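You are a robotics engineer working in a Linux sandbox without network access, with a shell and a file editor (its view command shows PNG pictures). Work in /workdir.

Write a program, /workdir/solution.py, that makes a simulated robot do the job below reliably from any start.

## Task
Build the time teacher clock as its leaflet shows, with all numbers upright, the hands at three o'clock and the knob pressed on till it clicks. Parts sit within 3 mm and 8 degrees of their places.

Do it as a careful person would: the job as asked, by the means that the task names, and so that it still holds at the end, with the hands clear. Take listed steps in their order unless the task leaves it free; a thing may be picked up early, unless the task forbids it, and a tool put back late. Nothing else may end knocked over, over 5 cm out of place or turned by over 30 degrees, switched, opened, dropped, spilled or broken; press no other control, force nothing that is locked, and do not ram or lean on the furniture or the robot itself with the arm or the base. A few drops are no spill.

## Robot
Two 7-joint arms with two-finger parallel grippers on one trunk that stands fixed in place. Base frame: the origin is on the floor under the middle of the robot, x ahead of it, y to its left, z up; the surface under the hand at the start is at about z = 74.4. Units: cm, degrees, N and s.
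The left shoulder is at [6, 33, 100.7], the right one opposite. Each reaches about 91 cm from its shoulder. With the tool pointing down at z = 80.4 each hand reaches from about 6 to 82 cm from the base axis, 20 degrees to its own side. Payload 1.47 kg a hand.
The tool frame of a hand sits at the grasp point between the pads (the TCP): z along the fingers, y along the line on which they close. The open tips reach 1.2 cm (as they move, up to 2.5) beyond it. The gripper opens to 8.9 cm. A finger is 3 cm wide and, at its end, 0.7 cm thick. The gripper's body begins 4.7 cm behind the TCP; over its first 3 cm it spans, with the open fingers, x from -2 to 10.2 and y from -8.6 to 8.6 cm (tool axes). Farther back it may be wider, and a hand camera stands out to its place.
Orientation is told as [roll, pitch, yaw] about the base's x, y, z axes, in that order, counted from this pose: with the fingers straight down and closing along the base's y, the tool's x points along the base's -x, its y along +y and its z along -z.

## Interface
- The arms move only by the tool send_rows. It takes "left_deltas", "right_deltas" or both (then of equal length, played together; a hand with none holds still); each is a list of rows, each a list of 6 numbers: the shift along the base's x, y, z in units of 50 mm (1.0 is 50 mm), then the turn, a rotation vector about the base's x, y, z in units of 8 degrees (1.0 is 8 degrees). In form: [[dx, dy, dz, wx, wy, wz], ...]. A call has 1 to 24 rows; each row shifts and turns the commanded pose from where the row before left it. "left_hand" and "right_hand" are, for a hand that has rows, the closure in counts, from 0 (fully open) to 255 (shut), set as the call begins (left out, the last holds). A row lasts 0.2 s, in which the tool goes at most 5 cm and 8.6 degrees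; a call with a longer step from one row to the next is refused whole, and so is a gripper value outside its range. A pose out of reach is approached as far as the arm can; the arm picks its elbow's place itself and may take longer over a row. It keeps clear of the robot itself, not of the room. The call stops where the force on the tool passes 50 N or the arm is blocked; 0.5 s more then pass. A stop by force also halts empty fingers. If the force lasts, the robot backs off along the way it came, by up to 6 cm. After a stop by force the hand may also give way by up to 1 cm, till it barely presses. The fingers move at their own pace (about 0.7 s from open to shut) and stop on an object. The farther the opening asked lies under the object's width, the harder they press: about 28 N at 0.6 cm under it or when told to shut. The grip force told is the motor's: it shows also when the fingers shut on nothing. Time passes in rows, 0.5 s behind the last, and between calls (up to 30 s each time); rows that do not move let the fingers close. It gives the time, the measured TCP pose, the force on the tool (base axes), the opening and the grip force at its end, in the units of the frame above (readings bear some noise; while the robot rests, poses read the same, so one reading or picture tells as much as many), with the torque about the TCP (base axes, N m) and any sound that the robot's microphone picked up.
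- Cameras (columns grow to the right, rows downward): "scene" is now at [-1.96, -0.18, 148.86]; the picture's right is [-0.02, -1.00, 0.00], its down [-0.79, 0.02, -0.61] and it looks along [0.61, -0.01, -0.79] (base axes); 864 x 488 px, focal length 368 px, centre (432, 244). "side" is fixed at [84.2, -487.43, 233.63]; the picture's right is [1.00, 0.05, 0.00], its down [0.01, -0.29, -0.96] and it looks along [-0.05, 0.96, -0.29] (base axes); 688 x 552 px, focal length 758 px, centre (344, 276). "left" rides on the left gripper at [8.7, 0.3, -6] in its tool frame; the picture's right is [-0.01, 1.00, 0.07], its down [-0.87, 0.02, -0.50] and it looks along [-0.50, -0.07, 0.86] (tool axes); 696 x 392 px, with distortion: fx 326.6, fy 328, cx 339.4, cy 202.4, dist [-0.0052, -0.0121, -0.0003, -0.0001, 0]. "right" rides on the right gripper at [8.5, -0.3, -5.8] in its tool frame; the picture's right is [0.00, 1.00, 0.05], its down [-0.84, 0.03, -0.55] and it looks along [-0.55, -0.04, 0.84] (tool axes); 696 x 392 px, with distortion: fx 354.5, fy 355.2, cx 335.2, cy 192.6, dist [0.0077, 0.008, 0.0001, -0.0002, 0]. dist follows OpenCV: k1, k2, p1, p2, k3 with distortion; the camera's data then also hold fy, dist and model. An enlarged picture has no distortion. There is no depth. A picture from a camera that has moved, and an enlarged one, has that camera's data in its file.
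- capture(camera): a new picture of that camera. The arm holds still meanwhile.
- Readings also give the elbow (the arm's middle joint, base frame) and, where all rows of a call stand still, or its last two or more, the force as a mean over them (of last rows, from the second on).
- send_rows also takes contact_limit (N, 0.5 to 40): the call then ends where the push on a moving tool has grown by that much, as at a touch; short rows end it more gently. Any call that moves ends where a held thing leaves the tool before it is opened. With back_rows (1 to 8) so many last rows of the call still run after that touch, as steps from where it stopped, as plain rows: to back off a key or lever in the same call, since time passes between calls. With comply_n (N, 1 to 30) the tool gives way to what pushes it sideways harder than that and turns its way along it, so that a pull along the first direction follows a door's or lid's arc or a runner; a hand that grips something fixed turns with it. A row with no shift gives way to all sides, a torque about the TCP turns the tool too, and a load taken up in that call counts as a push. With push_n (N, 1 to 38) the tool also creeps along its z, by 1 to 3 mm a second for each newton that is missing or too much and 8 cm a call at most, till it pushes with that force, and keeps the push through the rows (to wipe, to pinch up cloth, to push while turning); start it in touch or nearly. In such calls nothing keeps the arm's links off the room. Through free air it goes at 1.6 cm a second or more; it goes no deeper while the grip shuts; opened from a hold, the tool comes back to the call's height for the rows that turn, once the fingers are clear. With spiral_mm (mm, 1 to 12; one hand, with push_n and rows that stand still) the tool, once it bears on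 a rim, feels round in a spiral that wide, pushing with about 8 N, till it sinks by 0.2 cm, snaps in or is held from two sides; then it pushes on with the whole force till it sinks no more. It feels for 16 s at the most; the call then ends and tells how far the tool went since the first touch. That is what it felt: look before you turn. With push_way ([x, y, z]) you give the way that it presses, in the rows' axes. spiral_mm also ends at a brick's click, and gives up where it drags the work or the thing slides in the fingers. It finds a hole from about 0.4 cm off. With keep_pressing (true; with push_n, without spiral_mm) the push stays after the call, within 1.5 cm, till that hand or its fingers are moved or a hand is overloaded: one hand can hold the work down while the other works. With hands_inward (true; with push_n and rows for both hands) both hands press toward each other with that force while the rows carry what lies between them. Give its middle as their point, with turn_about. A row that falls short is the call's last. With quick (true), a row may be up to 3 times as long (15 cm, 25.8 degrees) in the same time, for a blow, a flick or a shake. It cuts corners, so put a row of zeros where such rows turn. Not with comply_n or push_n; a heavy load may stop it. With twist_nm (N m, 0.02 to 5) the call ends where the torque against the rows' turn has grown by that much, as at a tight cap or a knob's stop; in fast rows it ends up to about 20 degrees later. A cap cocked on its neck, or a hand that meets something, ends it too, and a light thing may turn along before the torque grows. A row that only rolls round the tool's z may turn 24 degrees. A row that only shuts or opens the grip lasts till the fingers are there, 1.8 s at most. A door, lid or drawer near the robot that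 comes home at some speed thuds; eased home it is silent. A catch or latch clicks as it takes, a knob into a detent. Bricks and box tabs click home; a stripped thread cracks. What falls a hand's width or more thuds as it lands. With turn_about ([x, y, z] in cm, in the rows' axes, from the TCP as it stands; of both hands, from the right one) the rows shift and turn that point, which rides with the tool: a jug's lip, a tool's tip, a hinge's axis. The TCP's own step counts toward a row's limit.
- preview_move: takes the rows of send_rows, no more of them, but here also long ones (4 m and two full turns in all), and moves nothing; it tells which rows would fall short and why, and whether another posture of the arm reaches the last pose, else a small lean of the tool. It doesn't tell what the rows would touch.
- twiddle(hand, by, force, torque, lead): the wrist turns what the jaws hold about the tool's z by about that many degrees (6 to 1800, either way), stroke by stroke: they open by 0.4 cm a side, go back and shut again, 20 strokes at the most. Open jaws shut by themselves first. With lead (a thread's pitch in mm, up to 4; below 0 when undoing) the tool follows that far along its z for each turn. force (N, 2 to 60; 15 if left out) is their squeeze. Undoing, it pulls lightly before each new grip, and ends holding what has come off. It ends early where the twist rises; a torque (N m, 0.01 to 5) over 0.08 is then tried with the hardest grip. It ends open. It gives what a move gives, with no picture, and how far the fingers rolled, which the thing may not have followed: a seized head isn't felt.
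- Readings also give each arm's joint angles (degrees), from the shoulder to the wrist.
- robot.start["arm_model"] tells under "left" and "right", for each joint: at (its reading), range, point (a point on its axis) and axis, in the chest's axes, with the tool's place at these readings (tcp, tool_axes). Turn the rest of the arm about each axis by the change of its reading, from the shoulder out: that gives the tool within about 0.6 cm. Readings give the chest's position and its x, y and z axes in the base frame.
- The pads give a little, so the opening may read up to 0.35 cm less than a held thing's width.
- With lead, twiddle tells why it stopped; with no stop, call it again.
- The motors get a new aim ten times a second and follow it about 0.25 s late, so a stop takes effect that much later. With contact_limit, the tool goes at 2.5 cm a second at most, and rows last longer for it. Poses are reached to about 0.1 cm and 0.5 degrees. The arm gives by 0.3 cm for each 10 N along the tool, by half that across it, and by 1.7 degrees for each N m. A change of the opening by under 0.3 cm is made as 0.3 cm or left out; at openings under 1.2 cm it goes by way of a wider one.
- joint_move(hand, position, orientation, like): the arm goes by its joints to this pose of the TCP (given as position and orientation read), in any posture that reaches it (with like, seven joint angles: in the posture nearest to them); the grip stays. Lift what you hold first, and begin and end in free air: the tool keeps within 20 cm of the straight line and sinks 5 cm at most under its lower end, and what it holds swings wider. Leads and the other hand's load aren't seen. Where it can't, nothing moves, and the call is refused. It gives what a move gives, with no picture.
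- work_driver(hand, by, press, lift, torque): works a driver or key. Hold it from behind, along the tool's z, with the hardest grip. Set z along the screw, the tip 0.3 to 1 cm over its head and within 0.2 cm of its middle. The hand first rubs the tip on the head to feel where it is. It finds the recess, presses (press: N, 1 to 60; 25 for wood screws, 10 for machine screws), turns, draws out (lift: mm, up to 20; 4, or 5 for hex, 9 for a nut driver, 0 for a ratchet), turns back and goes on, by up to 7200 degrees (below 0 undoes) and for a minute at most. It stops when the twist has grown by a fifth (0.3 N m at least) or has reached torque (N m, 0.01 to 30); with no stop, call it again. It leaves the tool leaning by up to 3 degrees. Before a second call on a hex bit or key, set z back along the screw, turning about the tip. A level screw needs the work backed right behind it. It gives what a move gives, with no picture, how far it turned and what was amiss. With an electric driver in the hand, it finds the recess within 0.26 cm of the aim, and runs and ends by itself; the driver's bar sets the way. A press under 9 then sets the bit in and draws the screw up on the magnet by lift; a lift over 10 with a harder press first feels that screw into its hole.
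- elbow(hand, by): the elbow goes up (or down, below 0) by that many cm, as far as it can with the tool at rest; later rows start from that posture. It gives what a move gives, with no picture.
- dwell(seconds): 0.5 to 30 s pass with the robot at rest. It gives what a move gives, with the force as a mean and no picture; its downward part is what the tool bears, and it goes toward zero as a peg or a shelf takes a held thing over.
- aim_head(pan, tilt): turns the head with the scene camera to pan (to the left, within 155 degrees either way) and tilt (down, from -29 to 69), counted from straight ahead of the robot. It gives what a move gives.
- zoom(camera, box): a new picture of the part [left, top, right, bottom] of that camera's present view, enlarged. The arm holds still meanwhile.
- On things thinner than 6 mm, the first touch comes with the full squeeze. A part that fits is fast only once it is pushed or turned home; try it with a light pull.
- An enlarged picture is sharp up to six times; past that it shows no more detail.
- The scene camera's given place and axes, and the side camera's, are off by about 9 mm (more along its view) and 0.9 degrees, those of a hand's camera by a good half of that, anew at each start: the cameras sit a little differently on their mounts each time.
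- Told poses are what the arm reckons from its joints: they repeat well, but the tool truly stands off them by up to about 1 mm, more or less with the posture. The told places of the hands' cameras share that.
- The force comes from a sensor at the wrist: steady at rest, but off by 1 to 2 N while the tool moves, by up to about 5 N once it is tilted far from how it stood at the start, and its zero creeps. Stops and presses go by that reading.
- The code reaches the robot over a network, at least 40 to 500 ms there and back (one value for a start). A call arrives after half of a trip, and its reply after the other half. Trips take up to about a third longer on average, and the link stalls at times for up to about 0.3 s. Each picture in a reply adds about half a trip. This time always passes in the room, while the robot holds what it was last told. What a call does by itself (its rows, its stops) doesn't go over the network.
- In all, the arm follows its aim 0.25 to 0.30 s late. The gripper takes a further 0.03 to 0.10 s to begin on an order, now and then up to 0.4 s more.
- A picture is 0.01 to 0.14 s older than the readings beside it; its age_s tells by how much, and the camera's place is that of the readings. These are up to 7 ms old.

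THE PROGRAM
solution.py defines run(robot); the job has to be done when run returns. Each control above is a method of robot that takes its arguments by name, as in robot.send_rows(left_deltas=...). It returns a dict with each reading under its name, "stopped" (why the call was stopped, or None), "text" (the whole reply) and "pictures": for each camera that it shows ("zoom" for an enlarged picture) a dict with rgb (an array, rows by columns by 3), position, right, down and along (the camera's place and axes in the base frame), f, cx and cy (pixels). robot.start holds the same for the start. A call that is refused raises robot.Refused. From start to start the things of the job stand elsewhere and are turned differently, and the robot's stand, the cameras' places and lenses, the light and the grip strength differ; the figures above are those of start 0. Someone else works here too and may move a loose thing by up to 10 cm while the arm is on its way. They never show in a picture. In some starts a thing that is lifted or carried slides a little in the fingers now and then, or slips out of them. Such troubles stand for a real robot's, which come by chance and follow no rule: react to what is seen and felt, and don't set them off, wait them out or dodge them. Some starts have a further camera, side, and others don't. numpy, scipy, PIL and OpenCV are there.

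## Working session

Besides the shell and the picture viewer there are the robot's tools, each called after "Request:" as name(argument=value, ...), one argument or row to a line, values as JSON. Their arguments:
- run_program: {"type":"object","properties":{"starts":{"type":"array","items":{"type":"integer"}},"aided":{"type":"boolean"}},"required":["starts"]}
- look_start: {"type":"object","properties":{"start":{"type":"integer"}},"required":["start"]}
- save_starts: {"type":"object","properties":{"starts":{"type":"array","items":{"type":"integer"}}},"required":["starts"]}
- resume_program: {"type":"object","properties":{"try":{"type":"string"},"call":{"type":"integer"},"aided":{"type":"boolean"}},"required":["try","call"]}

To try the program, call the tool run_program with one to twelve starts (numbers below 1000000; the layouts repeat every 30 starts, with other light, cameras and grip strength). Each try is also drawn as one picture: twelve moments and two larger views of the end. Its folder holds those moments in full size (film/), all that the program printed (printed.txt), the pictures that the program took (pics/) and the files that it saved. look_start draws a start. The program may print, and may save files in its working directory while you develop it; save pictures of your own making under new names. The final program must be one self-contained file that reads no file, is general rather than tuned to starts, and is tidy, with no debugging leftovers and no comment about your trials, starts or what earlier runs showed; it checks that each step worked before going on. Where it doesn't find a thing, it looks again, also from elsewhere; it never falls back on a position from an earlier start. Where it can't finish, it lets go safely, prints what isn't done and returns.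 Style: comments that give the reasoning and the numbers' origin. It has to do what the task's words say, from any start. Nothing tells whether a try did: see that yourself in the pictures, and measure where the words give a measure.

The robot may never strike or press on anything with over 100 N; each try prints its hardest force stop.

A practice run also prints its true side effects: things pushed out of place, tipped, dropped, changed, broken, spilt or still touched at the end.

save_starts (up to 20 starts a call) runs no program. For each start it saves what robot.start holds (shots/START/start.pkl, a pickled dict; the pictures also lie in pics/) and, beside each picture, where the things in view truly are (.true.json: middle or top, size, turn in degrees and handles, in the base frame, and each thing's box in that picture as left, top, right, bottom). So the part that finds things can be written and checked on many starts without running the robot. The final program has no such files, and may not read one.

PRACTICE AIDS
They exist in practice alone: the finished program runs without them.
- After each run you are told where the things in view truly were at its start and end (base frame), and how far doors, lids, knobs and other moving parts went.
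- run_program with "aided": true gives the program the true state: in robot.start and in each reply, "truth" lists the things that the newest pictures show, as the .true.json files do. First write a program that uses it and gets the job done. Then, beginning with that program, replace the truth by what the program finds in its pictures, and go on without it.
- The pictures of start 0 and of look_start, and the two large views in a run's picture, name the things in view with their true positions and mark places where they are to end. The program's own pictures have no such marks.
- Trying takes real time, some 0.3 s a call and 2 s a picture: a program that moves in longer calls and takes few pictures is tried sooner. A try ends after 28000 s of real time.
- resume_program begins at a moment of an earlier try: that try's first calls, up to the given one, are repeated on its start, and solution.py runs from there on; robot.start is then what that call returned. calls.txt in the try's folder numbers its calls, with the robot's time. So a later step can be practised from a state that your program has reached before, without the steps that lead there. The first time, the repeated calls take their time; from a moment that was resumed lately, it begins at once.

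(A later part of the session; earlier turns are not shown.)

View /workdir/pics/b.png

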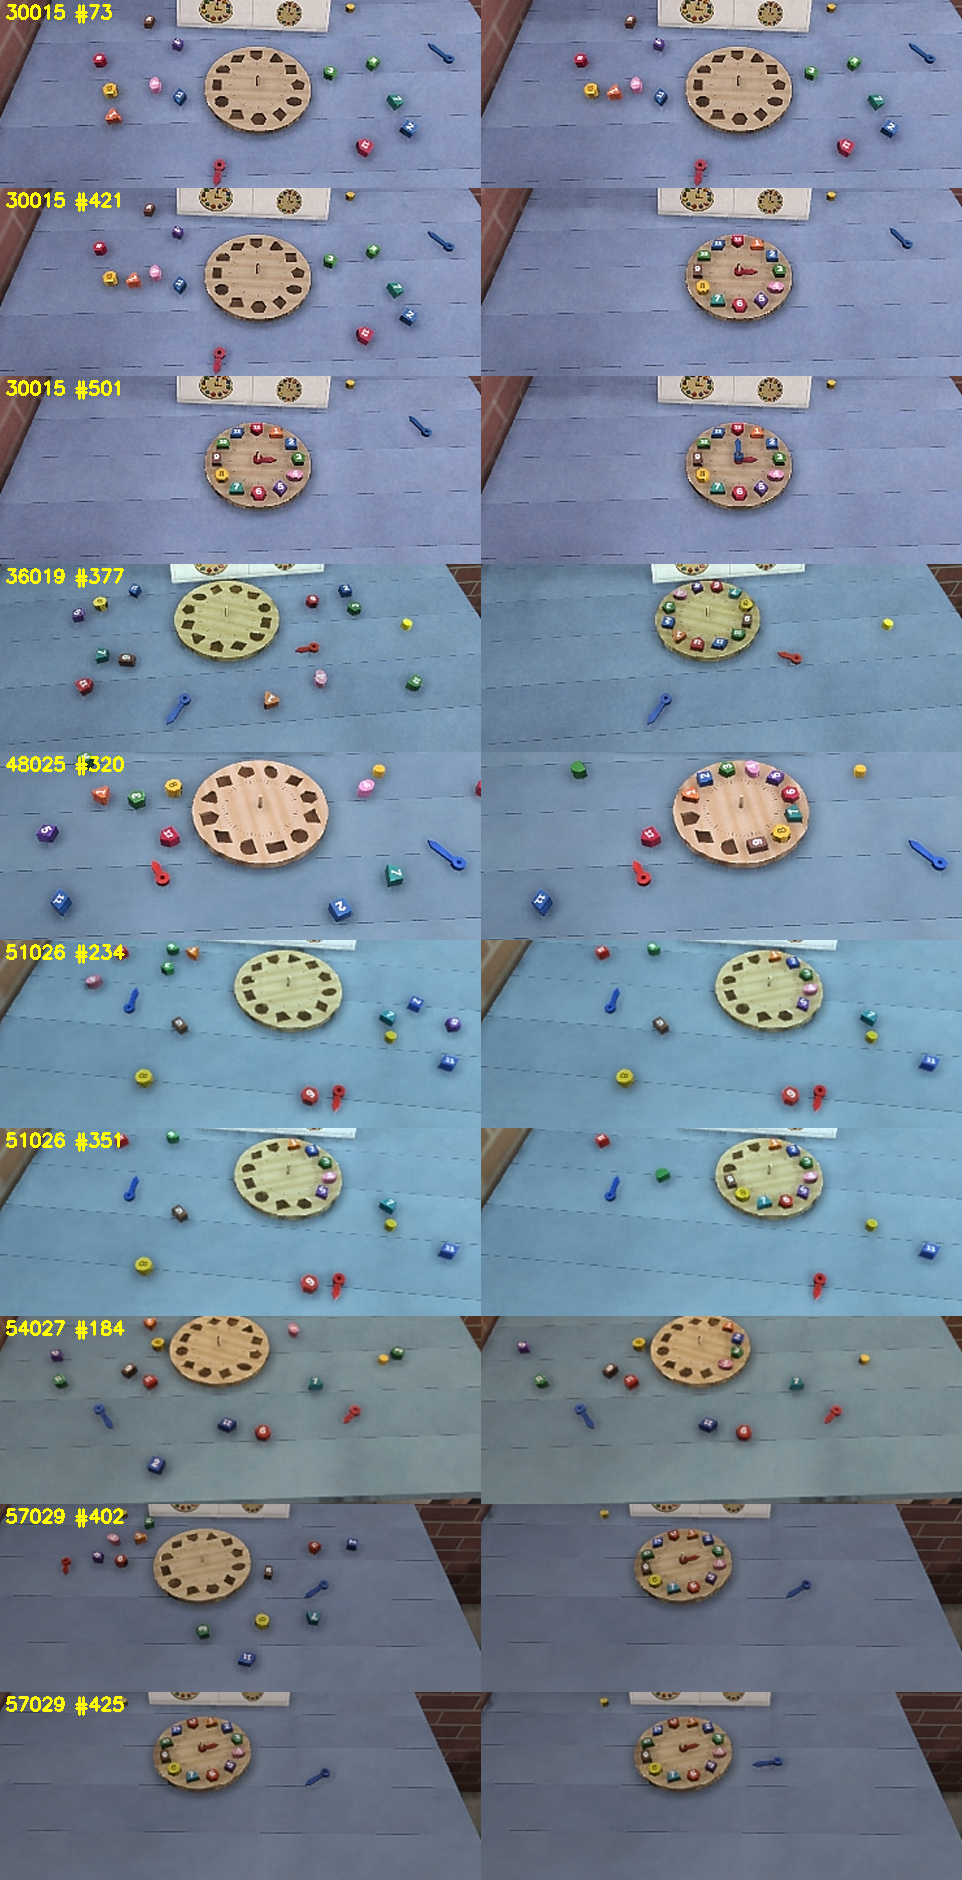

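```bash
cd /workdir && cmp solution.py data/final_v9.py && echo same && python3 -c "import ast;ast.parse(open('solution.py').read());print('parses')" && wc -l solution.py && grep -nE "open\(|imwrite|\.save\(|truth|pickle" solution.py | head
```

```text
same
parses
2137 solution.py
```

View /workdir/pics/b.png

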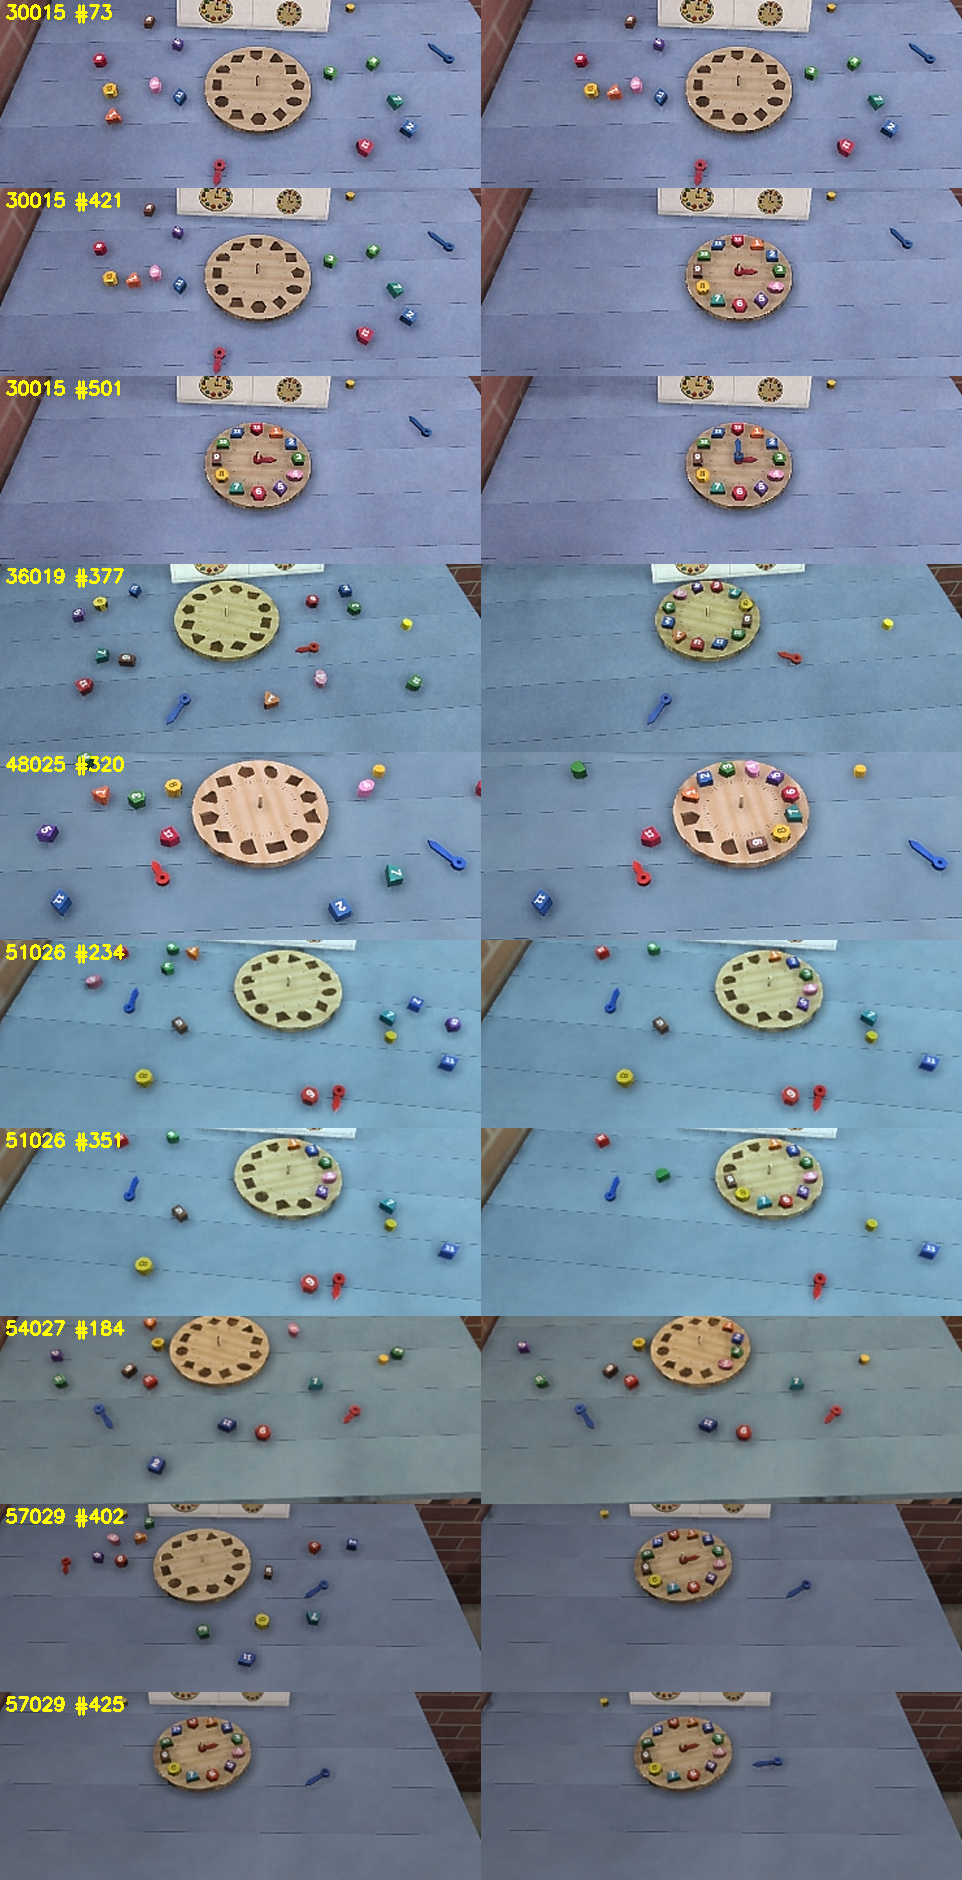

